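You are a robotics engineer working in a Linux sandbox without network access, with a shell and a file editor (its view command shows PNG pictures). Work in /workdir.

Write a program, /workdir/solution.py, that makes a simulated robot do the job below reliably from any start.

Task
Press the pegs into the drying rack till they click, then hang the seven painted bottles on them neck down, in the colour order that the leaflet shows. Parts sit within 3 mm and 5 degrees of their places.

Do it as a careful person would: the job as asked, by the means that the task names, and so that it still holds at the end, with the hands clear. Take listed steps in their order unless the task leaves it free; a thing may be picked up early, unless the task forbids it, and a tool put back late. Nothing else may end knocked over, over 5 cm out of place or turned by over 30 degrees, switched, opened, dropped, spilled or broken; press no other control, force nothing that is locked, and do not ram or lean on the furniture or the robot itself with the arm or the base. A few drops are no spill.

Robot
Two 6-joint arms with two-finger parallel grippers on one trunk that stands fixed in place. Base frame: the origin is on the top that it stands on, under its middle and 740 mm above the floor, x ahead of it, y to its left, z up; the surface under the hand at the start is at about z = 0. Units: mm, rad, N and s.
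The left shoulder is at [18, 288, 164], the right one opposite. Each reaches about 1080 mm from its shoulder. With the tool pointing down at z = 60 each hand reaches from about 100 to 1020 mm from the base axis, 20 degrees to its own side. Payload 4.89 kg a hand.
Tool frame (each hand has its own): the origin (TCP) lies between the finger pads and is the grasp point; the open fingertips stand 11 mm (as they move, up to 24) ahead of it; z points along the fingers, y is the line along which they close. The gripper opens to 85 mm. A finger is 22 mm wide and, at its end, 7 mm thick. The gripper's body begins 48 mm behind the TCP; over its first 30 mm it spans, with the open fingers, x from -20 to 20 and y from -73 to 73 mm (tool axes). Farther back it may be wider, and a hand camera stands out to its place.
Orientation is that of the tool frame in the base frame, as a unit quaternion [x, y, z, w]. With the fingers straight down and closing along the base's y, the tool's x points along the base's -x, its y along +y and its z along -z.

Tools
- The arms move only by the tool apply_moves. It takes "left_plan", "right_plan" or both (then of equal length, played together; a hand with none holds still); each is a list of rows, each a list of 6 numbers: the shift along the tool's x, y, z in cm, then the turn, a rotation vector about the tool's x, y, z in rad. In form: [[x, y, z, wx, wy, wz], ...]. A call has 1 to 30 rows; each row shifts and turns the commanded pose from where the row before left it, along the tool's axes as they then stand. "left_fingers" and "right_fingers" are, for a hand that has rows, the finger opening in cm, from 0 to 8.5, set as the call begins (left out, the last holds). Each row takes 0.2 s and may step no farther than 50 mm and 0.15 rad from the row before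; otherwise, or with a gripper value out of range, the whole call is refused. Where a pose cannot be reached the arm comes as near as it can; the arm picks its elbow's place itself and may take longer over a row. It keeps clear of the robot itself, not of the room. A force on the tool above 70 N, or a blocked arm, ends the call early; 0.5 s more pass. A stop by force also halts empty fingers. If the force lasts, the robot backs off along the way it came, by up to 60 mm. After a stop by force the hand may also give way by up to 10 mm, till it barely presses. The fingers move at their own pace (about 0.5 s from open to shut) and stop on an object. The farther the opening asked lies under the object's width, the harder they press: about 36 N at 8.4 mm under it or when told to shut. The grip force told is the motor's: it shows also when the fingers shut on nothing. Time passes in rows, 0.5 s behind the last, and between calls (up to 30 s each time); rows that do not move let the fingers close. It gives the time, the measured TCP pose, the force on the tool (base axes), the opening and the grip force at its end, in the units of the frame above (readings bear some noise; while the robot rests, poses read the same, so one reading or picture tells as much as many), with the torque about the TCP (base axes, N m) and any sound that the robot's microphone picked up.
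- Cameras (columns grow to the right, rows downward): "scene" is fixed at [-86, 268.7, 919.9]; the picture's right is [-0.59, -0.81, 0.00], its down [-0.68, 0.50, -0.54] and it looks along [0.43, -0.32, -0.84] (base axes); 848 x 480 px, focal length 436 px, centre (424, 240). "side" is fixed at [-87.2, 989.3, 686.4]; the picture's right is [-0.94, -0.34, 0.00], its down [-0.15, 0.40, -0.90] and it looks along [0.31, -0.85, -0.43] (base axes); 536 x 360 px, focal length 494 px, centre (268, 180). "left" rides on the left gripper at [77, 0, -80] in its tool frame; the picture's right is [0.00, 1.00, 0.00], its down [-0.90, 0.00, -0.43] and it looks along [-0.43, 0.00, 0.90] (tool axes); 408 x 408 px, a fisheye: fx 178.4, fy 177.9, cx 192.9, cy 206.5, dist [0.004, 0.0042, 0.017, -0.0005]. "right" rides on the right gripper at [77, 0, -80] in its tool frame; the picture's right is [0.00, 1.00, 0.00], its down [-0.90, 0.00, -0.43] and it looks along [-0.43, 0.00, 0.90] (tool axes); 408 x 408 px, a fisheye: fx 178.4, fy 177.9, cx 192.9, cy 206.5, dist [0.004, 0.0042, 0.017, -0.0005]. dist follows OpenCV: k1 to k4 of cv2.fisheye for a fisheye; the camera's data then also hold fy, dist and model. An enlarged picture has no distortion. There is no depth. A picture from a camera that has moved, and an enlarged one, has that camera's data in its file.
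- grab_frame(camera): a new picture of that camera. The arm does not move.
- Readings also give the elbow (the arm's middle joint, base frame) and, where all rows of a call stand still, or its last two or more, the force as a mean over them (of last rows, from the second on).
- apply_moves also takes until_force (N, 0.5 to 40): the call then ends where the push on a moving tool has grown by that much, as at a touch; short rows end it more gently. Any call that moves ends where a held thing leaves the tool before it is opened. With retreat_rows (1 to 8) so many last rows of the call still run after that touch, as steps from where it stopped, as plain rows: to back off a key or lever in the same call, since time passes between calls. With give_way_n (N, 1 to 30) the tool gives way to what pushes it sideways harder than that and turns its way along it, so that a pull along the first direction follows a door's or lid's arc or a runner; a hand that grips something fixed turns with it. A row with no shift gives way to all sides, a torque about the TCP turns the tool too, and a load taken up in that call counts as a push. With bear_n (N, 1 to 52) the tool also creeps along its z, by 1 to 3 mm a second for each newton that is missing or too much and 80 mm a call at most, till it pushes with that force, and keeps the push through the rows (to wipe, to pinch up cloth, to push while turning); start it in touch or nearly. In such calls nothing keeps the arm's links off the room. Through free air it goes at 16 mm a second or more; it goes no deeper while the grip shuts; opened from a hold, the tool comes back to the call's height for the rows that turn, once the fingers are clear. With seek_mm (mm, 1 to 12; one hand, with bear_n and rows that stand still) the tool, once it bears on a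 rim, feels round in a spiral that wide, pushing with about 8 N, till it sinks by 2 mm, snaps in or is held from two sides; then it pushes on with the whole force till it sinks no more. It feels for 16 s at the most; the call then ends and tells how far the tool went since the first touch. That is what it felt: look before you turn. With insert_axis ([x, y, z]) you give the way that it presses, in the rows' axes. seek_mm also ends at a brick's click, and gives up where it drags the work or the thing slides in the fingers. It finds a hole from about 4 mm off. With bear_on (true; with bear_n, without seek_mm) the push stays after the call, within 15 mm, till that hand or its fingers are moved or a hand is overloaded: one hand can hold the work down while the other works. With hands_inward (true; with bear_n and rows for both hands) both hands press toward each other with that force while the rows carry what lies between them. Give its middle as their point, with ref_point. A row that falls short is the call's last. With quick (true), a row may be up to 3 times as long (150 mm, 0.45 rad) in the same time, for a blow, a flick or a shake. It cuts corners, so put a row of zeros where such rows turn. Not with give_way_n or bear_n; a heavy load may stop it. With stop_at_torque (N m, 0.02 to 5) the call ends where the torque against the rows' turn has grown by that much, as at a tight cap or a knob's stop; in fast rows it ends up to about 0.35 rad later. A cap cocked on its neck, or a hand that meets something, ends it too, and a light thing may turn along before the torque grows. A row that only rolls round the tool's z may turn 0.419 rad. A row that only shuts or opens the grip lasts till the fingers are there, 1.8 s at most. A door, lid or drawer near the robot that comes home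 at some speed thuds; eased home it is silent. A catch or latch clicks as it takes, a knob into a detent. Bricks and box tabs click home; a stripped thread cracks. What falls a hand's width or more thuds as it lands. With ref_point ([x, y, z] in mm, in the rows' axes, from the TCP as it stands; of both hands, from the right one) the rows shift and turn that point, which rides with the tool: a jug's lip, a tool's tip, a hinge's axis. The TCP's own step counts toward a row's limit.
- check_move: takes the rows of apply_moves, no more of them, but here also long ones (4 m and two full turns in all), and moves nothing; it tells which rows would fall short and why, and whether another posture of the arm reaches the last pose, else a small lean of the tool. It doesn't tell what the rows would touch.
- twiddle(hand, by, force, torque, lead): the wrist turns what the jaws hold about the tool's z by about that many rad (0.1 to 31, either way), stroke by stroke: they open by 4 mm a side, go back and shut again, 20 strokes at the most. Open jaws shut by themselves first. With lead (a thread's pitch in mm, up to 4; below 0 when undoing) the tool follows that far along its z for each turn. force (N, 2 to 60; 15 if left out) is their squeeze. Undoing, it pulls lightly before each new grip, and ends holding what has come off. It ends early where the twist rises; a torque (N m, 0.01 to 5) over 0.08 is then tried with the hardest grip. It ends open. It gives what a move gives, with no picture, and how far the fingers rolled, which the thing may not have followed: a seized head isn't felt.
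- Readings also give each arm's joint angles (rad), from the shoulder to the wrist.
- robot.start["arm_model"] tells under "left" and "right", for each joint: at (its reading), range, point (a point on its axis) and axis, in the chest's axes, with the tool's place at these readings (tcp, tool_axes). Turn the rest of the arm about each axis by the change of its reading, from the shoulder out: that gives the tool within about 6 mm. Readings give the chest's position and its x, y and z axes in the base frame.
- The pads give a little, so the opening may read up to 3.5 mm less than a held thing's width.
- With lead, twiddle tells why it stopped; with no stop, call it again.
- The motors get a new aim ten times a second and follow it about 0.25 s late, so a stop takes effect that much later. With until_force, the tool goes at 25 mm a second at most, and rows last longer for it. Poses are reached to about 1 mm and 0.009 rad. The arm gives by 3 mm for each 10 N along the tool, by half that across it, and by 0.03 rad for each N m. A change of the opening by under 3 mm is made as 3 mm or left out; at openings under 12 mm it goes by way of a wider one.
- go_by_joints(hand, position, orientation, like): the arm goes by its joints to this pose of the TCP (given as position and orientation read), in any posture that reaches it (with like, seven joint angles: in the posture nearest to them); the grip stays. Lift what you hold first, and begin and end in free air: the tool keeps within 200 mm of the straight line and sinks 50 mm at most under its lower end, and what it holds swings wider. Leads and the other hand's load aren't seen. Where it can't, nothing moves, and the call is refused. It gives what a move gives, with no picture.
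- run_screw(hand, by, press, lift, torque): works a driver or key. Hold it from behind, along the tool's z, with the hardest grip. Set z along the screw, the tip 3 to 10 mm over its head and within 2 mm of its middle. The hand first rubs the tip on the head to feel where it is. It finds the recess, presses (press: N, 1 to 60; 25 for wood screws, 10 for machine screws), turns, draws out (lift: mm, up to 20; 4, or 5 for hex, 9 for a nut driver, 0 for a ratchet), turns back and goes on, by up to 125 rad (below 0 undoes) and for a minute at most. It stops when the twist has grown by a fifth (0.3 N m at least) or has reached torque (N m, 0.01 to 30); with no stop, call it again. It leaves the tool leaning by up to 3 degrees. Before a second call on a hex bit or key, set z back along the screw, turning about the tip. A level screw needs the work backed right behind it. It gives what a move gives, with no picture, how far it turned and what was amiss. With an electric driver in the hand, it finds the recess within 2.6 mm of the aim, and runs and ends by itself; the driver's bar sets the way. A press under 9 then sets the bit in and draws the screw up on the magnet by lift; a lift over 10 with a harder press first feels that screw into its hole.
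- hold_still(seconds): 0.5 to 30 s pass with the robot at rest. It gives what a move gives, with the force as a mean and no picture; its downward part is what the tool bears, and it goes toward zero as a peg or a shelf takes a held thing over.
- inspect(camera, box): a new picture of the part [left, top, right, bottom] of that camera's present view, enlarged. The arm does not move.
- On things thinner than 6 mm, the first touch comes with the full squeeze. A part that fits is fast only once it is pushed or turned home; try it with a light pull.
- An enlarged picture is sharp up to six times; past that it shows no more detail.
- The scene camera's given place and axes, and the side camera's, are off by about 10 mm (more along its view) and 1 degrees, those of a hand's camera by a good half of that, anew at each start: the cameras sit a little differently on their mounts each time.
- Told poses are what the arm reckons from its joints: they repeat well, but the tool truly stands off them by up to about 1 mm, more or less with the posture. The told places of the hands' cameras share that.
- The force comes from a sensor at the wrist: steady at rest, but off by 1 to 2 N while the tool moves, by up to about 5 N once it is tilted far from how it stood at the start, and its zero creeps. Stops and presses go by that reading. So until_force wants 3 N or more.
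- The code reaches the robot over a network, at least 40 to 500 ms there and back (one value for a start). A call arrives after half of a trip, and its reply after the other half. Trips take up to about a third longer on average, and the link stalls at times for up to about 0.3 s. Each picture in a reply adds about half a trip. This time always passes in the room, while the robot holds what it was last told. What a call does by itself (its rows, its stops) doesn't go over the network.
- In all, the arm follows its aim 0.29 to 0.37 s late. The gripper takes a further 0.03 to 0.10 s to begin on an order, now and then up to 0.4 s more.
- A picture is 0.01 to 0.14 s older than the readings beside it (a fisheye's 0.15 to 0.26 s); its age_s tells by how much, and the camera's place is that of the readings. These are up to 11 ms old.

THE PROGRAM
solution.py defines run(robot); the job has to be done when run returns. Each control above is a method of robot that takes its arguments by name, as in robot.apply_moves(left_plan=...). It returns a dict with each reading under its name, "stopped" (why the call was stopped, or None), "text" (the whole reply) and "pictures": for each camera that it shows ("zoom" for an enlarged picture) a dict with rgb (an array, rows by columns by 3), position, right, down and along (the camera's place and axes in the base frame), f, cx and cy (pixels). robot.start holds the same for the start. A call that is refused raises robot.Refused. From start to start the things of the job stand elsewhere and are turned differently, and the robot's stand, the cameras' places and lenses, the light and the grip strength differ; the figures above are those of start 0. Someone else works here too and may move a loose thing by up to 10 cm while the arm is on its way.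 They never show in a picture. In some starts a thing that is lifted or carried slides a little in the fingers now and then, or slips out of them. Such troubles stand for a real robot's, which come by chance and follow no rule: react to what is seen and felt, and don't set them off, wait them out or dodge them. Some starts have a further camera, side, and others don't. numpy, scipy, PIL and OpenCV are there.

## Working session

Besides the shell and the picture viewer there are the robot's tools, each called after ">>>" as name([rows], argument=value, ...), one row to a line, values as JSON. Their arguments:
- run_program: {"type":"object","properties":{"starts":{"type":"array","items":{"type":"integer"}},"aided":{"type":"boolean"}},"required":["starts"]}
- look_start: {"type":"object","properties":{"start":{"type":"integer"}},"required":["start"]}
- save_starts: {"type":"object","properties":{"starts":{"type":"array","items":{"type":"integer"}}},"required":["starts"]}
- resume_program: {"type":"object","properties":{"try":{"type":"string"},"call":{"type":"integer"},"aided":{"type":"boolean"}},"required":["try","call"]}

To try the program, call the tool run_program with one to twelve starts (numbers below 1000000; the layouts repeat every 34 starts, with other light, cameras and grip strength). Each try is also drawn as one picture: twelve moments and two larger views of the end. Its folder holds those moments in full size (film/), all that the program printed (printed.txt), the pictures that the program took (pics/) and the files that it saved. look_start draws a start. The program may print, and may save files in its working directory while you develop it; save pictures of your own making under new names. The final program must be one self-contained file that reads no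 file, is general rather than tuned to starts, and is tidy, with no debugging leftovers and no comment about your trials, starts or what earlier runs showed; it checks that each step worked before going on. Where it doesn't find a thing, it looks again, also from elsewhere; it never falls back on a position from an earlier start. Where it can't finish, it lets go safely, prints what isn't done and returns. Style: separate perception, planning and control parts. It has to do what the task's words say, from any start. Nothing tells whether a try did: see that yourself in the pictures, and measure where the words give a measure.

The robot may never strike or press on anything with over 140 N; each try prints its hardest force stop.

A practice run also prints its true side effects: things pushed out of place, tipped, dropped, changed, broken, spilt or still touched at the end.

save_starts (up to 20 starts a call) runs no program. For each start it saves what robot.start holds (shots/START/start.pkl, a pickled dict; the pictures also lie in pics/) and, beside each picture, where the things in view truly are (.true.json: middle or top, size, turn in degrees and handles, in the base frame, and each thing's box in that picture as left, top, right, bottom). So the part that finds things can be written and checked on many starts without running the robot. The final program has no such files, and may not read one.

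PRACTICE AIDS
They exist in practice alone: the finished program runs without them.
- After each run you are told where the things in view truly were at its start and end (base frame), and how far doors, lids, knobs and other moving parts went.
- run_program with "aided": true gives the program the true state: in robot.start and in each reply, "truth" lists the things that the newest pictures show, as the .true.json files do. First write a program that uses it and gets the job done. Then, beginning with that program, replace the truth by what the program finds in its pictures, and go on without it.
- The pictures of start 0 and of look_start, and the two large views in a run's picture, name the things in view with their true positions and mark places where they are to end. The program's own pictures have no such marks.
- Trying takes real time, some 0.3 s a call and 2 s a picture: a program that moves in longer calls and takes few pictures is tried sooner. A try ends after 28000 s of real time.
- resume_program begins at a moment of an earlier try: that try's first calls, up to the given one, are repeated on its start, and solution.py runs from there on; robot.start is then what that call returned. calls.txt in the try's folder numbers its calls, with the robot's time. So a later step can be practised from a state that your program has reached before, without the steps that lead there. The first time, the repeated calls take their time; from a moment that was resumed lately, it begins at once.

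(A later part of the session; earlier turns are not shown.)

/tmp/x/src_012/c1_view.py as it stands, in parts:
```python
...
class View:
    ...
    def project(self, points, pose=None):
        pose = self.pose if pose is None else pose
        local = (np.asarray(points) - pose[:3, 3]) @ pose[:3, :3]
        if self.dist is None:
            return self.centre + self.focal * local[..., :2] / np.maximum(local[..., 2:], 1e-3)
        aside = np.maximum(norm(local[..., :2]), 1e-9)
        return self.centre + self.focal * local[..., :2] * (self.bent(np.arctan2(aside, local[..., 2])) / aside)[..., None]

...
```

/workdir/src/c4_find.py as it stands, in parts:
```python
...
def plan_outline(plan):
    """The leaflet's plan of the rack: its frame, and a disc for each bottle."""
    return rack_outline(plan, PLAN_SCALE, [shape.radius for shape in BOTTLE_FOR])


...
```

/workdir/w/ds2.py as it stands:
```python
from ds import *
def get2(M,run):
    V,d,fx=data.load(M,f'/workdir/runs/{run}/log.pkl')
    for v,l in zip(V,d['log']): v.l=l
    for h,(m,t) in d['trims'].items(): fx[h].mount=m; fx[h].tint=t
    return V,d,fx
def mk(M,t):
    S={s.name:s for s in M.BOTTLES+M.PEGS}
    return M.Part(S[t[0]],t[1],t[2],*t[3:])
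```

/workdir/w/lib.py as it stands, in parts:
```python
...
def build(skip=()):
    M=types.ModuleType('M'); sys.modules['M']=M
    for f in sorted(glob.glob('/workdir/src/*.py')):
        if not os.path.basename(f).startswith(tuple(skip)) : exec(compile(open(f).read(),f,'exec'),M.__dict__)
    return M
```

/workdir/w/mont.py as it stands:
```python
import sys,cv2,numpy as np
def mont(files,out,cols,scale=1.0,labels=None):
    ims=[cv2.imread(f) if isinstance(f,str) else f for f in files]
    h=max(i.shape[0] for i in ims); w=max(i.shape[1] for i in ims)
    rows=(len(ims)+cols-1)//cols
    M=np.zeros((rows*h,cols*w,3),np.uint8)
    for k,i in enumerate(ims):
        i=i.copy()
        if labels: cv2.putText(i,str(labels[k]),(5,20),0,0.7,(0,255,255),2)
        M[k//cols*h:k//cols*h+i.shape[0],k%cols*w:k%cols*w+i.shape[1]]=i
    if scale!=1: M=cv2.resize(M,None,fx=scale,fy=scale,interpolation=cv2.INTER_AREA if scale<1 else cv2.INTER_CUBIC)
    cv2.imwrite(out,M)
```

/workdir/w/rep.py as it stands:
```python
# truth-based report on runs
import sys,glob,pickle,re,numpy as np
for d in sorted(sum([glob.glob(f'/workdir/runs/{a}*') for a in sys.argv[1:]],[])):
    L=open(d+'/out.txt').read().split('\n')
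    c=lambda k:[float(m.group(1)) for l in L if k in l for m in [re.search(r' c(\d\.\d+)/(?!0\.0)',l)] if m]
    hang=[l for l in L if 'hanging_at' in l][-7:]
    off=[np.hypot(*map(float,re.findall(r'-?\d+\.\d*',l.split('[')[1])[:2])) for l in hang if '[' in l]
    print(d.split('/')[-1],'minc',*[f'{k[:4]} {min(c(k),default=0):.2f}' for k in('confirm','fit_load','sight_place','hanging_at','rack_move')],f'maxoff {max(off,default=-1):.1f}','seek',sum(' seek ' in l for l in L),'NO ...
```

>>> run_program(starts=[103,111,112,113,114,117,118,120,121,122,124,125], aided=true)

```text
start 103: the program ran to its end; ended at 156 s after 99 calls; force stops 0; side effects: none; picture: runs/014_start103/film.png
truly, at the start (base frame, mm): mini bottle middle [235.0, -170.0, 59.0], turned 1.0 degrees; mini bottle middle [310.0, -140.0, 59.0], turned 130.0 degrees; mini bottle middle [149.0, 96.0, 20.0], turned 91.0 degrees; mini bottle middle [234.0, -75.0, 59.0], turned 65.0 degrees; cordial bottle middle [527.0, -118.0, 65.0], turned 14.0 degrees; cordial bottle middle [299.0, 81.0, 74.0], turned 177.0 degrees; cordial bottle middle [475.0, -255.0, 65.0], turned -100.0 degrees; short peg middle [460.0, 101.0, 80.0], turned -90.0 degrees; short peg middle [460.0, 17.0, 80.0], turned -90.0 degrees; short peg middle [460.0, -25.0, 80.0], turned -90.0 degrees; short peg middle [460.0, -151.0, 80.0], turned -90.0 degrees; long peg middle [460.0, 59.0, 95.0], turned -90.0 degrees; long peg middle [460.0, -67.0, 95.0], turned -90.0 degrees; long peg middle [460.0, -109.0, 95.0], turned -90.0 degrees; drying rack leaflet middle [607.0, 157.0, 133.0], turned -90.0 degrees; bottle board middle [350.0, -25.0, 22.0], turned -90.0 degrees
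truly, at the end (base frame, mm): mini bottle middle [235.0, -170.0, 59.0], turned 1.0 degrees; mini bottle middle [310.0, -140.0, 59.0], turned 130.0 degrees; mini bottle middle [149.0, 96.0, 20.0], turned 91.0 degrees; mini bottle middle [234.0, -75.0, 59.0], turned 65.0 degrees; cordial bottle middle [527.0, -118.0, 65.0], turned 14.0 degrees; cordial bottle middle [299.0, 81.0, 74.0], turned 177.0 degrees; cordial bottle middle [475.0, -255.0, 65.0], turned -100.0 degrees; short peg middle [460.0, 101.0, 80.0], turned -90.0 degrees; short peg middle [460.0, 17.0, 80.0], turned -90.0 degrees; short peg middle [460.0, -25.0, 80.0], turned -90.0 degrees; short peg middle [460.0, -151.0, 80.0], turned -90.0 degrees; long peg middle [460.0, 59.0, 95.0], turned -90.0 degrees; long peg middle [460.0, -67.0, 95.0], turned -90.0 degrees; long peg middle [460.0, -109.0, 95.0], turned -90.0 degrees; drying rack leaflet middle [607.0, 157.0, 133.0], turned -90.0 degrees; bottle board middle [350.0, -25.0, 22.0], turned -90.0 degrees
Stopping: the leaflet's colour order cannot be read.
Not done: the long peg for place 1 is not pressed home; the long peg for place 2 is not pressed home; the long peg for place 3 is not pressed home; the short pe
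END 156

start 111: the program did not end by itself; ended at 130 s after 89 calls; force stops 0; side effects: none; picture: runs/014_start111/film.png
truly, at the start (base frame, mm): mini bottle middle [250.0, -66.0, 59.0], turned -90.0 degrees; mini bottle middle [277.0, -165.0, 59.0], turned 101.0 degrees; mini bottle middle [211.0, 90.0, 59.0], turned -40.0 degrees; mini bottle middle [259.0, -1.0, 59.0], turned -147.0 degrees; cordial bottle middle [373.0, -258.0, 65.0], turned 171.0 degrees; cordial bottle middle [352.0, 36.0, 74.0], turned -132.0 degrees; cordial bottle middle [533.0, -224.0, 65.0], turned 62.0 degrees; short peg middle [460.0, 101.0, 80.0], turned -90.0 degrees; short peg middle [460.0, 17.0, 80.0], turned -90.0 degrees; short peg middle [460.0, -25.0, 80.0], turned -90.0 degrees; short peg middle [460.0, -151.0, 80.0], turned -90.0 degrees; long peg middle [460.0, 59.0, 95.0], turned -90.0 degrees; long peg middle [460.0, -67.0, 95.0], turned -90.0 degrees; long peg middle [460.0, -109.0, 95.0], turned -90.0 degrees; drying rack leaflet middle [611.0, 246.0, 133.0], turned -91.0 degrees; bottle board middle [350.0, -25.0, 22.0], turned -90.0 degrees
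truly, at the end (base frame, mm): mini bottle middle [250.0, -66.0, 59.0], turned -90.0 degrees; mini bottle middle [277.0, -165.0, 59.0], turned 101.0 degrees; mini bottle middle [211.0, 90.0, 59.0], turned -40.0 degrees; mini bottle middle [259.0, -1.0, 59.0], turned -147.0 degrees; cordial bottle middle [373.0, -258.0, 65.0], turned 171.0 degrees; cordial bottle middle [352.0, 36.0, 74.0], turned -132.0 degrees; cordial bottle middle [533.0, -224.0, 65.0], turned 62.0 degrees; short peg middle [460.0, 101.0, 80.0], turned -90.0 degrees; short peg middle [460.0, 17.0, 80.0], turned -90.0 degrees; short peg middle [460.0, -25.0, 80.0], turned -90.0 degrees; short peg middle [460.0, -151.0, 80.0], turned -90.0 degrees; long peg middle [460.0, 59.0, 95.0], turned -90.0 degrees; long peg middle [460.0, -67.0, 95.0], turned -90.0 degrees; long peg middle [460.0, -109.0, 95.0], turned -90.0 degrees; drying rack leaflet middle [611.0, 246.0, 133.0], turned -91.0 degrees; bottle board middle [350.0, -25.0, 22.0], turned -90.0 degrees

start 112: the program ran to its end; ended at 1343 s after 623 calls; force stops 0; side effects: none; picture: runs/014_start112/film.png
truly, at the start (base frame, mm): mini bottle middle [271.0, -122.0, 59.0], turned 5.0 degrees; mini bottle middle [263.0, -347.0, 20.0], turned 177.0 degrees; mini bottle middle [223.0, 23.0, 59.0], turned 61.0 degrees; mini bottle middle [222.0, -48.0, 59.0], turned 64.0 degrees; cordial bottle middle [535.0, -238.0, 65.0], turned -160.0 degrees; cordial bottle middle [330.0, 3.0, 74.0], turned -15.0 degrees; cordial bottle middle [372.0, -356.0, 65.0], turned -121.0 degrees; short peg middle [460.0, 1.0, 80.0], turned -90.0 degrees; short peg middle [460.0, -83.0, 80.0], turned -90.0 degrees; short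 peg middle [460.0, -125.0, 80.0], turned -90.0 degrees; short peg middle [460.0, -251.0, 80.0], turned -90.0 degrees; long peg middle [460.0, -41.0, 95.0], turned -90.0 degrees; long peg middle [460.0, -167.0, 95.0], turned -90.0 degrees; long peg middle [460.0, -209.0, 95.0], turned -90.0 degrees; drying rack leaflet middle [626.0, 150.0, 133.0], turned -92.0 degrees; bottle board middle [350.0, -125.0, 22.0], turned -90.0 degrees
truly, at the end (base frame, mm): mini bottle middle [244.0, 320.0, 98.0], turned -126.0 degrees; mini bottle middle [244.0, 251.0, 98.0], turned 18.0 degrees; mini bottle middle [245.0, 181.0, 98.0], turned -166.0 degrees; mini bottle middle [244.0, 110.0, 98.0], turned 162.0 degrees; cordial bottle middle [316.0, 286.0, 113.0], turned -6.0 degrees; cordial bottle middle [316.0, 215.0, 113.0], turned -151.0 degrees; cordial bottle middle [317.0, 144.0, 113.0], turned -89.0 degrees; short peg middle [244.0, 180.0, 75.0], turned -60.0 degrees; short peg middle [244.0, 110.0, 75.0], turned -48.0 degrees; short peg middle [244.0, 250.0, 75.0], turned -46.0 degrees; short peg middle [244.0, 320.0, 75.0], turned -30.0 degrees; long peg middle [316.0, 285.0, 90.0], turned -60.0 degrees; long peg middle [316.0, 215.0, 90.0], turned -61.0 degrees; long peg middle [316.0, 145.0, 90.0], turned -60.0 degrees; drying rack middle [280.0, 215.0, 14.0], turned -90.0 degrees; fingertip dauber middle [431.0, 375.0, 50.0], turned -90.0 degrees
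Trying again: the long peg does not go into its hole.
Trying again: the long peg does not go into its hole.
Trying again: the short peg does not go into its hole.
All pegs are pressed home and all bottles hang.
END 1342

start 113: the program ran to its end; ended at 1246 s after 579 calls; force stops 0; side effects: none; picture: runs/014_start113/film.png
truly, at the start (base frame, mm): mini bottle middle [290.0, -191.0, 59.0], turned 82.0 degrees; mini bottle middle [288.0, -260.0, 59.0], turned 178.0 degrees; mini bottle middle [212.0, -1.0, 59.0], turned 116.0 degrees; mini bottle middle [331.0, -33.0, 59.0], turned 176.0 degrees; cordial bottle middle [420.0, -376.0, 65.0], turned -116.0 degrees; cordial bottle middle [216.0, -160.0, 74.0], turned -78.0 degrees; cordial bottle middle [527.0, -320.0, 65.0], turned -74.0 degrees; short peg middle [460.0, 1.0, 80.0], turned -90.0 degrees; short peg middle [460.0, -83.0, 80.0], turned -90.0 degrees; short peg middle [460.0, -125.0, 80.0], turned -90.0 degrees; short peg middle [460.0, -251.0, 80.0], turned -90.0 degrees; long peg middle [460.0, -41.0, 95.0], turned -90.0 degrees; long peg middle [460.0, -167.0, 95.0], turned -90.0 degrees; long peg middle [460.0, -209.0, 95.0], turned -90.0 degrees; drying rack leaflet middle [615.0, 161.0, 133.0], turned -92.0 degrees; bottle board middle [350.0, -125.0, 22.0], turned -90.0 degrees
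truly, at the end (base frame, mm): mini bottle middle [244.0, 320.0, 98.0], turned 159.0 degrees; mini bottle middle [244.0, 250.0, 98.0], turned 31.0 degrees; mini bottle middle [243.0, 180.0, 98.0], turned -150.0 degrees; mini bottle middle [243.0, 108.0, 98.0], turned 33.0 degrees; cordial bottle middle [317.0, 145.0, 113.0], turned -90.0 degrees; cordial bottle middle [316.0, 215.0, 113.0], turned -103.0 degrees; cordial bottle middle [316.0, 285.0, 113.0], turned -105.0 degrees; short peg middle [244.0, 250.0, 75.0], turned -60.0 degrees; short peg middle [244.0, 180.0, 75.0], turned -59.0 degrees; short peg middle [244.0, 110.0, 75.0], turned -58.0 degrees; short peg middle [244.0, 320.0, 75.0], turned -31.0 degrees; long peg middle [316.0, 285.0, 90.0], turned -60.0 degrees; long peg middle [316.0, 215.0, 90.0], turned -43.0 degrees; long peg middle [316.0, 145.0, 90.0], turned -46.0 degrees; drying rack middle [280.0, 215.0, 14.0], turned -90.0 degrees; bottle board middle [351.0, -125.0, 22.0], turned -90.0 degrees
Setback: the black cordial bottle has left the right hand.
Setback: the blue mini bottle has left the left hand.
All pegs are pressed home and all bottles hang.
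END 1246

start 114: the program ran to its end; ended at 1005 s after 485 calls; force stops 0; side effects: none; picture: runs/014_start114/film.png
truly, at the start (base frame, mm): mini bottle middle [240.0, -93.0, 59.0], turned 88.0 degrees; mini bottle middle [221.0, -182.0, 59.0], turned 38.0 degrees; mini bottle middle [219.0, 88.0, 59.0], turned 22.0 degrees; mini bottle middle [236.0, -8.0, 59.0], turned -176.0 degrees; cordial bottle middle [339.0, -163.0, 74.0], turned 92.0 degrees; cordial bottle middle [386.0, 105.0, 74.0], turned -14.0 degrees; cordial bottle middle [451.0, -288.0, 24.0], turned 175.0 degrees; short peg middle [460.0, 101.0, 80.0], turned -90.0 degrees; short peg middle [460.0, 17.0, 80.0], turned -90.0 degrees; short peg middle [460.0, -25.0, 80.0], turned -90.0 degrees; short peg middle [460.0, -151.0, 80.0], turned -90.0 degrees; long peg middle [460.0, 59.0, 95.0], turned -90.0 degrees; long peg middle [460.0, -67.0, 95.0], turned -90.0 degrees; long peg middle [460.0, -109.0, 95.0], turned -90.0 degrees; drying rack leaflet middle [626.0, 260.0, 133.0], turned -90.0 degrees; fingertip dauber middle [432.0, 475.0, 50.0], turned -90.0 degrees
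truly, at the end (base frame, mm): mini bottle middle [245.0, 209.0, 98.0], turned 91.0 degrees; mini bottle middle [243.0, 350.0, 98.0], turned 169.0 degrees; mini bottle middle [244.0, 280.0, 98.0], turned -112.0 degrees; mini bottle middle [245.0, 420.0, 98.0], turned 164.0 degrees; cordial bottle middle [316.0, 385.0, 113.0], turned 133.0 degrees; cordial bottle middle [316.0, 314.0, 113.0], turned -121.0 degrees; cordial bottle middle [315.0, 245.0, 113.0], turned 155.0 degrees; short peg middle [244.0, 210.0, 75.0], turned -75.0 degrees; short peg middle [244.0, 420.0, 75.0], turned -120.0 degrees; short peg middle [244.0, 350.0, 75.0], turned -60.0 degrees; short peg middle [244.0, 280.0, 75.0], turned -45.0 degrees; long peg middle [316.0, 385.0, 90.0], turned -45.0 degrees; long peg middle [316.0, 315.0, 90.0], turned -45.0 degrees; long peg middle [316.0, 245.0, 90.0], turned -60.0 degrees; drying rack middle [280.0, 315.0, 14.0], turned -90.0 degrees; bottle board middle [349.0, -25.0, 22.0], turned -90.0 degrees
All pegs are pressed home and all bottles hang.
END 1004

start 117: the program ran to its end; ended at 1199 s after 605 calls; force stops 1, the hardest at 70 N; side effects: none; picture: runs/014_start117/film.png
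truly, at the start (base frame, mm): mini bottle middle [216.0, -266.0, 59.0], turned -113.0 degrees; mini bottle middle [303.0, -296.0, 59.0], turned 93.0 degrees; mini bottle middle [145.0, -101.0, 20.0], turned 89.0 degrees; mini bottle middle [140.0, -179.0, 20.0], turned 93.0 degrees; cordial bottle middle [539.0, -281.0, 65.0], turned 121.0 degrees; cordial bottle middle [294.0, -112.0, 74.0], turned 71.0 degrees; cordial bottle middle [384.0, -237.0, 74.0], turned 21.0 degrees; short peg middle [460.0, -99.0, 80.0], turned -90.0 degrees; short peg middle [460.0, -183.0, 80.0], turned -90.0 degrees; short peg middle [460.0, -225.0, 80.0], turned -90.0 degrees; short peg middle [460.0, -351.0, 80.0], turned -90.0 degrees; long peg middle [460.0, -141.0, 95.0], turned -90.0 degrees; long peg middle [460.0, -267.0, 95.0], turned -90.0 degrees; long peg middle [460.0, -309.0, 95.0], turned -90.0 degrees; drying rack leaflet middle [614.0, 24.0, 133.0], turned -88.0 degrees; bottle board middle [350.0, -225.0, 22.0], turned -90.0 degrees
truly, at the end (base frame, mm): mini bottle middle [244.0, 220.0, 98.0], turned -38.0 degrees; mini bottle middle [244.0, 151.0, 98.0], turned 72.0 degrees; mini bottle middle [243.0, 80.0, 98.0], turned 146.0 degrees; mini bottle middle [244.0, 11.0, 98.0], turned 147.0 degrees; cordial bottle middle [317.0, 46.0, 113.0], turned 14.0 degrees; cordial bottle middle [316.0, 115.0, 113.0], turned 138.0 degrees; cordial bottle middle [317.0, 186.0, 113.0], turned -154.0 degrees; short peg middle [244.0, 220.0, 75.0], turned -15.0 degrees; short peg middle [244.0, 150.0, 75.0], turned 0.0 degrees; short peg middle [244.0, 80.0, 75.0], turned -45.0 degrees; short peg middle [244.0, 10.0, 75.0], turned -30.0 degrees; long peg middle [316.0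, 185.0, 90.0], turned -59.0 degrees; long peg middle [316.0, 45.0, 90.0], turned -44.0 degrees; long peg middle [316.0, 115.0, 90.0], turned -30.0 degrees; drying rack middle [280.0, 115.0, 14.0], turned -90.0 degrees; bottle board middle [349.0, -225.0, 22.0], turned -90.0 degrees
Setback: no part that is wanted next is in reach.
All pegs are pressed home and all bottles hang.
END 1198

start 118: the program ran to its end; ended at 1134 s after 480 calls; force stops 0; side effects: none; picture: runs/014_start118/film.png
truly, at the start (base frame, mm): mini bottle middle [225.0, -126.0, 59.0], turned -114.0 degrees; mini bottle middle [291.0, -259.0, 59.0], turned 150.0 degrees; mini bottle middle [239.0, -49.0, 59.0], turned -167.0 degrees; mini bottle middle [384.0, -61.0, 59.0], turned 49.0 degrees; cordial bottle middle [365.0, -207.0, 74.0], turned -63.0 degrees; cordial bottle middle [409.0, 21.0, 74.0], turned 171.0 degrees; cordial bottle middle [350.0, -125.0, 74.0], turned -90.0 degrees; short peg middle [460.0, 1.0, 80.0], turned -90.0 degrees; short peg middle [460.0, -83.0, 80.0], turned -90.0 degrees; short peg middle [460.0, -125.0, 80.0], turned -90.0 degrees; short peg middle [460.0, -251.0, 80.0], turned -90.0 degrees; long peg middle [460.0, -41.0, 95.0], turned -90.0 degrees; long peg middle [460.0, -167.0, 95.0], turned -90.0 degrees; long peg middle [460.0, -209.0, 95.0], turned -90.0 degrees; drying rack leaflet middle [621.0, 156.0, 133.0], turned -91.0 degrees; fingertip dauber middle [431.0, 375.0, 50.0], turned -90.0 degrees
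truly, at the end (base frame, mm): mini bottle middle [243.0, 110.0, 98.0], turned -20.0 degrees; mini bottle middle [244.0, 249.0, 98.0], turned 61.0 degrees; mini bottle middle [244.0, 180.0, 98.0], turned 32.0 degrees; mini bottle middle [245.0, 320.0, 98.0], turned -168.0 degrees; cordial bottle middle [316.0, 146.0, 113.0], turned -86.0 degrees; cordial bottle middle [316.0, 215.0, 113.0], turned 53.0 degrees; cordial bottle middle [315.0, 285.0, 113.0], turned -45.0 degrees; short peg middle [244.0, 250.0, 75.0], turned -61.0 degrees; short peg middle [244.0, 180.0, 75.0], turned -59.0 degrees; short peg middle [244.0, 110.0, 75.0], turned -59.0 degrees; short peg middle [244.0, 320.0, 75.0], turned -30.0 degrees; long peg middle [316.0, 285.0, 90.0], turned -59.0 degrees; long peg middle [316.0, 215.0, 90.0], turned -45.0 degrees; long peg middle [316.0, 145.0, 90.0], turned -45.0 degrees; drying rack middle [280.0, 215.0, 14.0], turned -90.0 degrees
All pegs are pressed home and all bottles hang.
END 1133

start 120: the program ran to its end; ended at 729 s after 333 calls; force stops 0; side effects: none; picture: runs/014_start120/film.png
truly, at the start (base frame, mm): mini bottle middle [413.0, 127.0, 59.0], turned 30.0 degrees; mini bottle middle [256.0, -106.0, 59.0], turned -26.0 degrees; mini bottle middle [344.0, 126.0, 59.0], turned 175.0 degrees; mini bottle middle [282.0, 38.0, 59.0], turned 1.0 degrees; cordial bottle middle [350.0, -15.0, 74.0], turned -73.0 degrees; cordial bottle middle [407.0, 58.0, 74.0], turned 10.0 degrees; cordial bottle middle [385.0, -261.0, 65.0], turned -39.0 degrees; short peg middle [461.0, 101.0, 80.0], turned -93.0 degrees; short peg middle [457.0, 17.0, 80.0], turned -93.0 degrees; short peg middle [454.0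, -25.0, 80.0], turned -93.0 degrees; short peg middle [448.0, -150.0, 80.0], turned -93.0 degrees; long peg middle [459.0, 59.0, 95.0], turned -93.0 degrees; long peg middle [452.0, -66.0, 95.0], turned -93.0 degrees; long peg middle [450.0, -108.0, 95.0], turned -93.0 degrees; drying rack leaflet middle [616.0, 272.0, 133.0], turned -90.0 degrees; fingertip dauber middle [432.0, 475.0, 50.0], turned -90.0 degrees
truly, at the end (base frame, mm): mini bottle middle [413.0, 126.0, 59.0], turned 30.0 degrees; mini bottle middle [256.0, -106.0, 59.0], turned -26.0 degrees; mini bottle middle [359.0, 58.0, 29.0], turned -165.0 degrees; mini bottle middle [282.0, 38.0, 59.0], turned 0.0 degrees; cordial bottle middle [350.0, -16.0, 74.0], turned -73.0 degrees; cordial bottle middle [406.0, 58.0, 74.0], turned 10.0 degrees; cordial bottle middle [385.0, -261.0, 65.0], turned -39.0 degrees; short peg middle [461.0, 101.0, 80.0], turned -93.0 degrees; short peg middle [456.0, 17.0, 80.0], turned -93.0 degrees; short peg middle [454.0, -25.0, 80.0], turned -93.0 degrees; short peg middle [448.0, -151.0, 80.0], turned -93.0 degrees; long peg middle [361.0, 250.0, 96.0], turned -93.0 degrees; long peg middle [312.0, 200.0, 98.0], turned -99.0 degrees; long peg middle [263.0, 150.0, 99.0], turned -108.0 degrees; drying rack middle [286.0, 222.0, 20.0], turned -134.0 degrees; bottle board middle [344.0, -19.0, 22.0], turned -93.0 degrees
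Trying again: the long peg does not go into its hole.
Trying again: the hole is not seen in its place.
Setback: the long peg has left the right hand.
Setback: the long peg does not click home.
Setback: the long peg does not click home.
Setback: the long peg does not click home.
Setback: the long peg does not click home.
Setback: the long peg does not click home.
Setback: the long peg does not click home.
Setback: the long peg does not click home.
Setback: the long peg does not click home.
Stopping: there were too many setbacks in a row.
Not done: the long peg for place 3 is not pressed home; the short peg for place 4 is not pressed home; the short peg for place 5 is not pressed home; the short 
END 728

start 121: the program ran to its end; ended at 121 s after 94 calls; force stops 0; side effects: none; picture: runs/014_start121/film.png
truly, at the start (base frame, mm): mini bottle middle [250.0, -66.0, 59.0], turned -90.0 degrees; mini bottle middle [142.0, -270.0, 20.0], turned -89.0 degrees; mini bottle middle [217.0, 101.0, 59.0], turned -53.0 degrees; mini bottle middle [280.0, 19.0, 59.0], turned -176.0 degrees; cordial bottle middle [396.0, -132.0, 74.0], turned -169.0 degrees; cordial bottle middle [407.0, 58.0, 74.0], turned 120.0 degrees; cordial bottle middle [460.0, -238.0, 65.0], turned -114.0 degrees; short peg middle [460.0, 101.0, 80.0], turned -90.0 degrees; short peg middle [460.0, 17.0, 80.0], turned -90.0 degrees; short peg middle [460.0, -25.0, 80.0], turned -90.0 degrees; short peg middle [460.0, -151.0, 80.0], turned -90.0 degrees; long peg middle [460.0, 59.0, 95.0], turned -90.0 degrees; long peg middle [460.0, -67.0, 95.0], turned -90.0 degrees; long peg middle [460.0, -109.0, 95.0], turned -90.0 degrees; drying rack leaflet middle [605.0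, 150.0, 133.0], turned -90.0 degrees; bottle board middle [350.0, -25.0, 22.0], turned -90.0 degrees
truly, at the end (base frame, mm): mini bottle middle [250.0, -66.0, 59.0], turned -90.0 degrees; mini bottle middle [142.0, -270.0, 20.0], turned -89.0 degrees; mini bottle middle [217.0, 101.0, 59.0], turned -53.0 degrees; mini bottle middle [280.0, 19.0, 59.0], turned -176.0 degrees; cordial bottle middle [396.0, -132.0, 74.0], turned -169.0 degrees; cordial bottle middle [407.0, 58.0, 74.0], turned 120.0 degrees; cordial bottle middle [460.0, -238.0, 65.0], turned -114.0 degrees; short peg middle [460.0, 101.0, 80.0], turned -90.0 degrees; short peg middle [460.0, 17.0, 80.0], turned -90.0 degrees; short peg middle [460.0, -25.0, 80.0], turned -90.0 degrees; short peg middle [460.0, -151.0, 80.0], turned -90.0 degrees; long peg middle [460.0, 59.0, 95.0], turned -90.0 degrees; long peg middle [460.0, -67.0, 95.0], turned -90.0 degrees; long peg middle [460.0, -109.0, 95.0], turned -90.0 degrees; drying rack leaflet middle [605.0, 150.0, 133.0], turned -90.0 degrees; bottle board middle [350.0, -25.0, 22.0], turned -90.0 degrees
Stopping: the leaflet's colour order cannot be read.
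Not done: the long peg for place 1 is not pressed home; the long peg for place 2 is not pressed home; the long peg for place 3 is not pressed home; the short pe
END 121

start 122: the program ran to its end; ended at 1027 s after 528 calls; force stops 0; side effects: none; picture: runs/014_start122/film.png
truly, at the start (base frame, mm): mini bottle middle [209.0, -166.0, 59.0], turned -88.0 degrees; mini bottle middle [279.0, -276.0, 59.0], turned 149.0 degrees; mini bottle middle [279.0, -200.0, 59.0], turned -124.0 degrees; mini bottle middle [211.0, -286.0, 59.0], turned 55.0 degrees; cordial bottle middle [386.0, -202.0, 74.0], turned 40.0 degrees; cordial bottle middle [254.0, -40.0, 74.0], turned -121.0 degrees; cordial bottle middle [540.0, -237.0, 65.0], turned 1.0 degrees; short peg middle [447.0, 0.0, 80.0], turned -88.0 degrees; short peg middle [449.0, -84.0, 80.0], turned -88.0 degrees; short peg middle [450.0, -126.0, 80.0], turned -88.0 degrees; short peg middle [454.0, -252.0, 80.0], turned -88.0 degrees; long peg middle [448.0, -42.0, 95.0], turned -88.0 degrees; long peg middle [451.0, -168.0, 95.0], turned -88.0 degrees; long peg middle [453.0, -210.0, 95.0], turned -88.0 degrees; drying rack leaflet middle [604.0, 144.0, 133.0], turned -92.0 degrees; bottle board middle [340.0, -130.0, 22.0], turned -88.0 degrees
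truly, at the end (base frame, mm): mini bottle middle [245.0, 321.0, 98.0], turned -46.0 degrees; mini bottle middle [244.0, 249.0, 98.0], turned 19.0 degrees; mini bottle middle [243.0, 180.0, 98.0], turned -14.0 degrees; mini bottle middle [243.0, 111.0, 98.0], turned 81.0 degrees; cordial bottle middle [316.0, 144.0, 113.0], turned 142.0 degrees; cordial bottle middle [317.0, 214.0, 113.0], turned -44.0 degrees; cordial bottle middle [317.0, 285.0, 113.0], turned -151.0 degrees; short peg middle [244.0, 250.0, 75.0], turned -59.0 degrees; short peg middle [244.0, 180.0, 75.0], turned -57.0 degrees; short peg middle [244.0, 110.0, 75.0], turned -58.0 degrees; short peg middle [244.0, 320.0, 75.0], turned -23.0 degrees; long peg middle [316.0, 285.0, 90.0], turned -58.0 degrees; long peg middle [316.0, 215.0, 90.0], turned -43.0 degrees; long peg middle [316.0, 145.0, 90.0], turned -43.0 degrees; drying rack middle [280.0, 215.0, 14.0], turned -90.0 degrees
Setback: the black cordial bottle has left the right hand.
All pegs are pressed home and all bottles hang.
END 1027

start 124: the program did not end by itself; ended at 115 s after 72 calls; force stops 0; side effects: none; picture: runs/014_start124/film.png
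truly, at the start (base frame, mm): mini bottle middle [426.0, 58.0, 20.0], turned -3.0 degrees; mini bottle middle [292.0, -400.0, 19.0], turned 0.0 degrees; mini bottle middle [217.0, -59.0, 59.0], turned -5.0 degrees; mini bottle middle [292.0, -193.0, 59.0], turned 27.0 degrees; cordial bottle middle [373.0, -287.0, 74.0], turned 89.0 degrees; cordial bottle middle [330.0, -103.0, 74.0], turned -2.0 degrees; cordial bottle middle [415.0, -391.0, 65.0], turned -140.0 degrees; short peg middle [460.0, -49.0, 80.0], turned -90.0 degrees; short peg middle [460.0, -133.0, 80.0], turned -90.0 degrees; short peg middle [460.0, -175.0, 80.0], turned -90.0 degrees; short peg middle [460.0, -301.0, 80.0], turned -90.0 degrees; long peg middle [460.0, -91.0, 95.0], turned -90.0 degrees; long peg middle [460.0, -217.0, 95.0], turned -90.0 degrees; long peg middle [460.0, -259.0, 95.0], turned -90.0 degrees; drying rack leaflet middle [608.0, 106.0, 133.0], turned -89.0 degrees; bottle board middle [350.0, -175.0, 22.0], turned -90.0 degrees
truly, at the end (base frame, mm): mini bottle middle [426.0, 58.0, 20.0], turned -3.0 degrees; mini bottle middle [292.0, -400.0, 19.0], turned 0.0 degrees; mini bottle middle [217.0, -59.0, 59.0], turned -5.0 degrees; mini bottle middle [292.0, -193.0, 59.0], turned 27.0 degrees; cordial bottle middle [373.0, -287.0, 74.0], turned 89.0 degrees; cordial bottle middle [330.0, -103.0, 74.0], turned -2.0 degrees; cordial bottle middle [415.0, -391.0, 65.0], turned -140.0 degrees; short peg middle [460.0, -49.0, 80.0], turned -90.0 degrees; short peg middle [460.0, -133.0, 80.0], turned -90.0 degrees; short peg middle [460.0, -175.0, 80.0], turned -90.0 degrees; short peg middle [460.0, -301.0, 80.0], turned -90.0 degrees; long peg middle [460.0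, -91.0, 95.0], turned -90.0 degrees; long peg middle [460.0, -217.0, 95.0], turned -90.0 degrees; long peg middle [460.0, -259.0, 95.0], turned -90.0 degrees; drying rack middle [280.0, 165.0, 14.0], turned -90.0 degrees; fingertip dauber middle [431.0, 325.0, 50.0], turned -90.0 degrees

start 125: the program ran to its end; ended at 1536 s after 897 calls; force stops 0; side effects: none; picture: runs/014_start125/film.png
truly, at the start (base frame, mm): mini bottle middle [276.0, -571.0, 59.0], turned -45.0 degrees; mini bottle middle [233.0, -680.0, 59.0], turned -80.0 degrees; mini bottle middle [229.0, -384.0, 59.0], turned 30.0 degrees; mini bottle middle [241.0, -463.0, 59.0], turned 12.0 degrees; cordial bottle middle [524.0, -710.0, 65.0], turned 40.0 degrees; cordial bottle middle [363.0, -394.0, 74.0], turned -134.0 degrees; cordial bottle middle [344.0, -679.0, 74.0], turned 130.0 degrees; short peg middle [460.0, -399.0, 80.0], turned -90.0 degrees; short peg middle [460.0, -483.0, 80.0], turned -90.0 degrees; short peg middle [460.0, -525.0, 80.0], turned -90.0 degrees; short peg middle [460.0, -651.0, 80.0], turned -90.0 degrees; long peg middle [460.0, -441.0, 95.0], turned -90.0 degrees; long peg middle [460.0, -567.0, 95.0], turned -90.0 degrees; long peg middle [460.0, -609.0, 95.0], turned -90.0 degrees; fingertip dauber middle [432.0, -25.0, 50.0], turned -90.0 degrees; bottle board middle [350.0, -525.0, 22.0], turned -90.0 degrees
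truly, at the end (base frame, mm): mini bottle middle [243.0, -290.0, 98.0], turned 90.0 degrees; mini bottle middle [244.0, -149.0, 98.0], turned 139.0 degrees; mini bottle middle [243.0, -221.0, 98.0], turned 120.0 degrees; mini bottle middle [244.0, -80.0, 98.0], turned -72.0 degrees; cordial bottle middle [317.0, -115.0, 113.0], turned 50.0 degrees; cordial bottle middle [318.0, -185.0, 113.0], turned -105.0 degrees; cordial bottle middle [307.0, -810.0, 24.0], turned 32.0 degrees; short peg middle [244.0, -80.0, 75.0], turned -30.0 degrees; short peg middle [244.0, -150.0, 75.0], turned -27.0 degrees; short peg middle [244.0, -220.0, 75.0], turned -44.0 degrees; short peg middle [244.0, -290.0, 75.0], turned -43.0 degrees; long peg middle [316.0, -185.0, 90.0], turned -44.0 degrees; long peg middle [316.0, -255.0, 90.0], turned -46.0 degrees; long peg middle [316.0, -115.0, 90.0], turned -14.0 degrees; bottle board middle [350.0, -525.0, 22.0], turned -90.0 degrees
Trying again: the short peg does not go into its hole.
Setback: the pink cordial bottle has left the right hand.
Setback: the black cordial bottle has left the right hand.
Setback: no part that is wanted next is in reach.
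Setback: no part that is wanted next is in reach.
Setback: no part that is wanted next is in reach.
Stopping: there were too many setbacks in a row.
Not done: the cordial bottle for place 3 is not hung.
END 1535
```

```bash
cd /workdir/runs; for s in 111 124; do echo == $s; ls 014_start$s; tail -5 014_start$s/printed.txt | cut -c1-300; tail -5 014_start$s/out.txt | cut -c1-200; tail -4 014_start$s/calls.txt; done; echo == 120; cut -c1-170 014_start120/out.txt | sed -n 1,48p
```

```text
== 111
calls.txt
film
film.png
out.txt
pics
printed.txt
solution.py
88 calibrate [280.1 315.7  27.9] 0.01 {'left': 7, 'right': 5}
86 125.9 s inspect
87 126.3 s check_move
88 129.8 s apply_moves
89 130.0 s inspect
== 124
calls.txt
film
film.png
out.txt
pics
printed.txt
solution.py
114 calibrate [279.7 164.7  28.6] -0.03 {'left': 9, 'right': 6}
69 97.2 s apply_moves
70 108.5 s check_move
71 114.5 s apply_moves
72 114.8 s inspect
== 120
105 calibrate [279.7 315.1  27.6] 0.07 {'left': 7, 'right': 5}
105 search ['black', 'pink', 'black', 'pink', 'white', 'blue', 'pink'] missing [] [('black cordial bottle', [384.0, -262.0, 65.0], ''), ('pink cordial bottle', [406.0, 58
105 next_errand ==== 0 long peg [458.  59.  94.] left 143 [ 0.  0. -1.] > left [ 0.  0. -1.]
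115 confirm c0.91/1.0 [ 0.1  0.6 -0.4] err [-0.6  0.8 -0.9] tilt 0.1/0
169 fit_load 1 c0.76/0.9 foot [-0.7  0.2  0.3] end [-0.   0.3  0.3] err [-0.3  1.   0. ] tilt 0.2/0
169 sight_place c0.89/1.0 [-0.5  0.8  0. ]
178 feel short [0.2 0.2 5.2] F [-0.7 -0.6 -1.1]
190 feel short [-0.3 -0.2 11. ] F [ 0.  -0.6  1.3]
192 press True z 171.8 F [-0.1 -0.8 35. ]
195 next_errand ==== 1 long peg [452. -67.  94.] left 143 [ 0.  0. -1.] > left [ 0.  0. -1.]
204 confirm c0.91/1.0 [-0.3  0.7 -0.2] err [ 0.1  0.  -0.7] tilt 0.1/0
227 fit_load 1 c0.83/0.8 foot [0.5 0.1 0.7] end [0.6 0.1 0.7] err [-0.8  0.6  0.8] tilt 0.1/0
227 sight_place c0.89/1.0 [-0.1  0.4 -0. ]
235 feel short [-0.5 -0.4  6. ] F [-0.6 -0.7 -0.2]
247 feel short [ 0.4 -0.5 11.4] F [-0.3 -1.   0.9]
250 press True z 171.8 F [ 0.1 -0.2 34.9]
252 next_errand ==== 2 long peg [ 450. -109.   94.] right 143 [ 0.  0. -1.] > right [ 0.  0. -1.]
262 confirm c0.90/1.0 [-0.9 -0.5 -0.3] err [-0.6 -1.2 -0.8] tilt 0.0/0
289 fit_load 1 c0.63/0.8 foot [0.1 0.4 0.5] end [0.5 0.2 0.5] err [-0.1 -0.6 26.1] tilt 0.1/0
289 sight_place c0.62/1.0 [-0.6  0.9 -0. ]
296 feel short [-0.   0.7 26.2] F [-0.3  0.   1. ]
314 seek z [309.4 247.8 177.3] time: 314.1 left_position: [437.2, 473.0, 414.2] left_orientation: [0.329, 0.944, 0.002, -0.005] left_wrist_force: [-0.3, -0.7, 0.2] left_m
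Trying again: the long peg does not go into its hole.
345 rack_move c0.45/2.5 none
363 rack_move c0.56/2.8 none
378 fit_load 1 c0.66/0.8 foot [0.4 0.6 0.3] end [0.4 0.3 0.3] err [-9.4  1.4 29.9] tilt 0.3/11
Trying again: the hole is not seen in its place.
406 rack_move c0.23/2.6 none
424 rack_move c0.51/2.9 none
Setback: the long peg has left the right hand.
460 rack_move c0.26/2.5 none
480 rack_move c0.73/2.9 [286.2 224.4  27.7] by [  6.6 -90.7   0.1]
531 search ['black', 'pink', 'black', 'pink', 'white', 'blue', 'pink'] missing [] [('black cordial bottle', [384.0, -262.0, 65.0], ''), ('pink cordial bottle', [406.0, 57
550 feel short [ 0.4  0.6 19.8] F [-1.  -0.2  0.2]
553 press False z 180.2 F [-0.6  0.7 34.6]
559 feel short [-0.2  0.1 14.8] F [ 0.1 -0.2  1.2]
564 press False z 180.5 F [-0.   0.9 43.1]
Setback: the long peg does not click home.
573 feel short [-0.  -0.2 14.7] F [-0.3  0.2  1.4]
576 press False z 180.3 F [-0.1  0.9 38.3]
582 feel short [ 0.2  0.5 14.8] F [-0.8  0.1  1.2]
586 press False z 180.5 F [-0.6  0.5 43.2]
Setback: the long peg does not click home.
596 feel short [ 0.1  0.7 14.7] F [-0.5  0.   1. ]
599 press False z 180.5 F [-0.2  1.  38.5]
605 feel short [ 0.2  0.5 14.8] F [-0.5 -0.6  1.5]
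609 press False z 180.4 F [-0.1  0.5 43.2]
Setback: the long peg does not click home.
```

```bash
cd /workdir/runs; cat /sys/fs/cgroup/memory.events /sys/fs/cgroup/memory.max /sys/fs/cgroup/memory.peak 2>/dev/null | tr '\n' ' '; dmesg 2>/dev/null | tail -5; free -m; echo == 112; grep -B5 -A1 'Trying' 014_start112/out.txt | cut -c1-130; echo == 125;  grep -B5 -A1 'Trying' 014_start125/out.txt | cut -c1-130; echo == 117; grep -v -E 'feel|press|sight_pl|confirm' 014_start117/out.txt | cut -c1-150 | grep -B4 -A6 Setback; cd ..; python w/rep.py 014_start11[2-8] 014_start12[25] | cut -c1-130
```

```text
               total        used        free      shared  buff/cache   available
Mem:            3984         352        3335          13         532        3632
Swap:              0           0           0
== 112
325 confirm c0.79/1.0 [ 0.5  0.8 -0.2] err [ 0.9  0.4 -0.7] tilt 0.1/0
346 fit_load 1 c0.76/0.9 foot [-0.2 -0.2 -0. ] end [-0.2 -0.1 -0. ] err [ 0.8  2.1 -0.6] tilt 0.1/0
346 sight_place c0.77/1.0 [-0.8 -0.2 -0. ]
352 feel short [-0.4  0.3 19.1] F [ 0.4 -0.1  0.7]
370 seek z [318.6 149.7 170.6] time: 369.8 left_position: [318.6, 149.7, 170.6] left_orientation: [-0.607, 0.794, 0.001, -0.002] l
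Trying again: the long peg does not go into its hole.
394 rack_move c0.95/2.5 [279.4 214.3  28.6] by [-0.5 -0.8  0.3]
407 fit_load 1 c0.72/0.9 foot [-1.6 -0.6 -1.5] end [-2.  -0.3 -1.5] err [ 1.7  4.6 -0.4] tilt 0.3/3
407 sight_place c0.58/1.0 [-1.8 -1.1  0. ]
413 feel short [ 0.2 -0.1 18.9] F [0.4 0.  0.7]
431 seek z [317.7 148.5 169.2] time: 431.1 left_position: [317.7, 148.5, 169.2] left_orientation: [-0.609, 0.793, 0.004, -0.003] l
Trying again: the long peg does not go into its hole.
458 rack_move c0.96/2.8 [279.3 214.1  28.8] by [-0.1 -0.1  0.2]
--
608 confirm c0.85/1.0 [-0.9  0.6 -0.3] err [-0.4  0.2 -0.8] tilt 0.0/0
628 fit_load 1 c0.82/0.8 foot [-0.3  0.7 -0.1] end [-0.2  0.5 -0.1] err [-1.1 -0.2 -0.2] tilt 0.3/0
628 sight_place c0.73/1.0 [-0.3  0.1  0. ]
634 feel short [ 0.1  0.  19.1] F [ 0.8 -0.8  0.4]
652 seek z [238.5 112.  140.3] time: 652.0 left_position: [-60.7, 244.4, 518.4] left_orientation: [-0.134, 0.991, 0.0, -0.001] lef
Trying again: the short peg does not go into its hole.
681 rack_move c0.97/2.7 [280.1 215.1  29. ] by [0.8 0.9 0.3]
== 125
424 confirm c0.70/1.0 [ 0.1  0.1 -0.1] err [ 0.3 -0.6 -0.6] tilt 0.0/0
444 fit_load 1 c0.76/0.8 foot [ 0.6 -0.6  0. ] end [ 0.2 -0.5  0. ] err [ 0.4 -0.6 -0.7] tilt 0.2/0
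444 sight_place c0.86/1.0 [-0.4  0.1 -0. ]
450 feel short [-0.  -0.2 19.2] F [0.1 0.7 2. ]
467 seek z [ 246.5 -153.1  140.6] time: 467.2 left_position: [242.9, 167.7, 571.2] left_orientation: [-0.542, 0.84, -0.001, 0.002]
Trying again: the short peg does not go into its hole.
489 rack_move c0.96/2.5 [ 279.4 -184.6   29.1] by [0.1 0.8 0.7]
== 117
976 next_errand ==== 6 pink mini bottle [ 138. -179.   20.] left 46 [-1.  0.  0.] > right [0. 0. 1.]
1001 fit_load 1 c0.86/1.0 foot [ 0.7 -0.5 -0.2] end [ 0.7 -0.6  0.1] err [-1.   0.7  1.2] tilt 89.8/90
1012 fit_load 2 c0.80/1.8 foot [0.3 0.5 0.5] end [0.3 0.2 0.6] err [-0.7  0.6  0. ] tilt 123.1/123
1038 fit_load 1 c0.84/1.0 foot [-0.   0.3 -0.5] end [ 0.6  0.4 -0.5] err [-0.1 -0.6 -0. ] tilt 179.4/179
Setback: no part that is wanted next is in reach.
1070 rack_move c0.95/2.1 [278.7 114.6  29.3] by [-0.2 -0.6  0.2]
1109 search ['black', 'pink', 'black', 'pink', 'white', 'blue', 'pink'] missing [] [('black cordial bottle', [539.0, -282.0, 65.0], '')]
1109 next_errand ==== 2 black cordial bottle [ 539. -282.   65.] right 121 [ 0.  0. -1.] > left [0. 0. 1.]
1149 fit_load 2 c0.69/1.9 foot [ 0.8 -0.4  0.1] end [-0.3  0.1  0.1] err [ 0.2 -0.8 -0.2] tilt 120.0/120
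1169 fit_load 1 c0.82/1.0 foot [-0.1 -0.8  0.2] end [-1.  -1.   0.2] err [-0.5  0.5 -0.1] tilt 179.5/180
1198 rack_move c0.94/1.8 [279.  115.8  29.5] by [0.2 1.2 0.3]
014_start112 minc conf 0.79 fit_ 0.60 sigh 0.58 hang 0.74 rack 0.94 maxoff 1.5 seek 3 NO 0 | Trying again: the long peg does not g
014_start113 minc conf 0.73 fit_ 0.66 sigh 0.72 hang 0.70 rack 0.93 maxoff 2.2 seek 0 NO 0 | Setback: the black cordial bottle has
014_start114 minc conf 0.75 fit_ 0.43 sigh 0.61 hang 0.65 rack 0.88 maxoff 1.7 seek 0 NO 0 | OK END 1004
014_start117 minc conf 0.79 fit_ 0.69 sigh 0.79 hang 0.76 rack 0.94 maxoff 1.2 seek 0 NO 0 | Setback: no part that is wanted next 
014_start118 minc conf 0.75 fit_ 0.54 sigh 0.76 hang 0.75 rack 0.92 maxoff 1.8 seek 0 NO 0 | OK END 1133
014_start122 minc conf 0.82 fit_ 0.69 sigh 0.63 hang 0.67 rack 0.93 maxoff 1.3 seek 0 NO 0 | Setback: the black cordial bottle has
014_start125 minc conf 0.70 fit_ 0.66 sigh 0.70 hang 0.00 rack 0.90 maxoff -1.0 seek 1 NO 0 | ght hand. Setback: the black cordial
```

```bash
cd /workdir/w; cat > q16.py <<'E'
from ds2 import *
from mont import mont
M=build(); V,d,fx=get2(M,'014_start120')
W=[v for v in V if v.tag in('load',)][1:4]; print([round(v.l['time']) for v in W])
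ims=[cv2.resize(v.rgb[...,::-1],(408,408)) for v in W]
V,d,fx=get2(M,'014_start103')
W=[v for v in V if v.tag=='read_leaflet']; print(len(W),d['order'],d['plan'][:3,3])
for v in W[:3]:
    im=cv2.resize(v.rgb[...,::-1],(408,408)).copy(); s=408/v.size
    for p in v.project(M.plan_outline(d['plan'])[0])*s: cv2.circle(im,tuple(int(x) for x in p),1,(0,0,255),-1)
    ims.append(im)
mont(ims,'/tmp/x/a.png',3,0.9)
E
python q16.py
```

```text
[227, 289, 378]
6 ['black', 'pink', '', 'pink', 'white', 'white', ''] [543.13  30.2   56.19]
```

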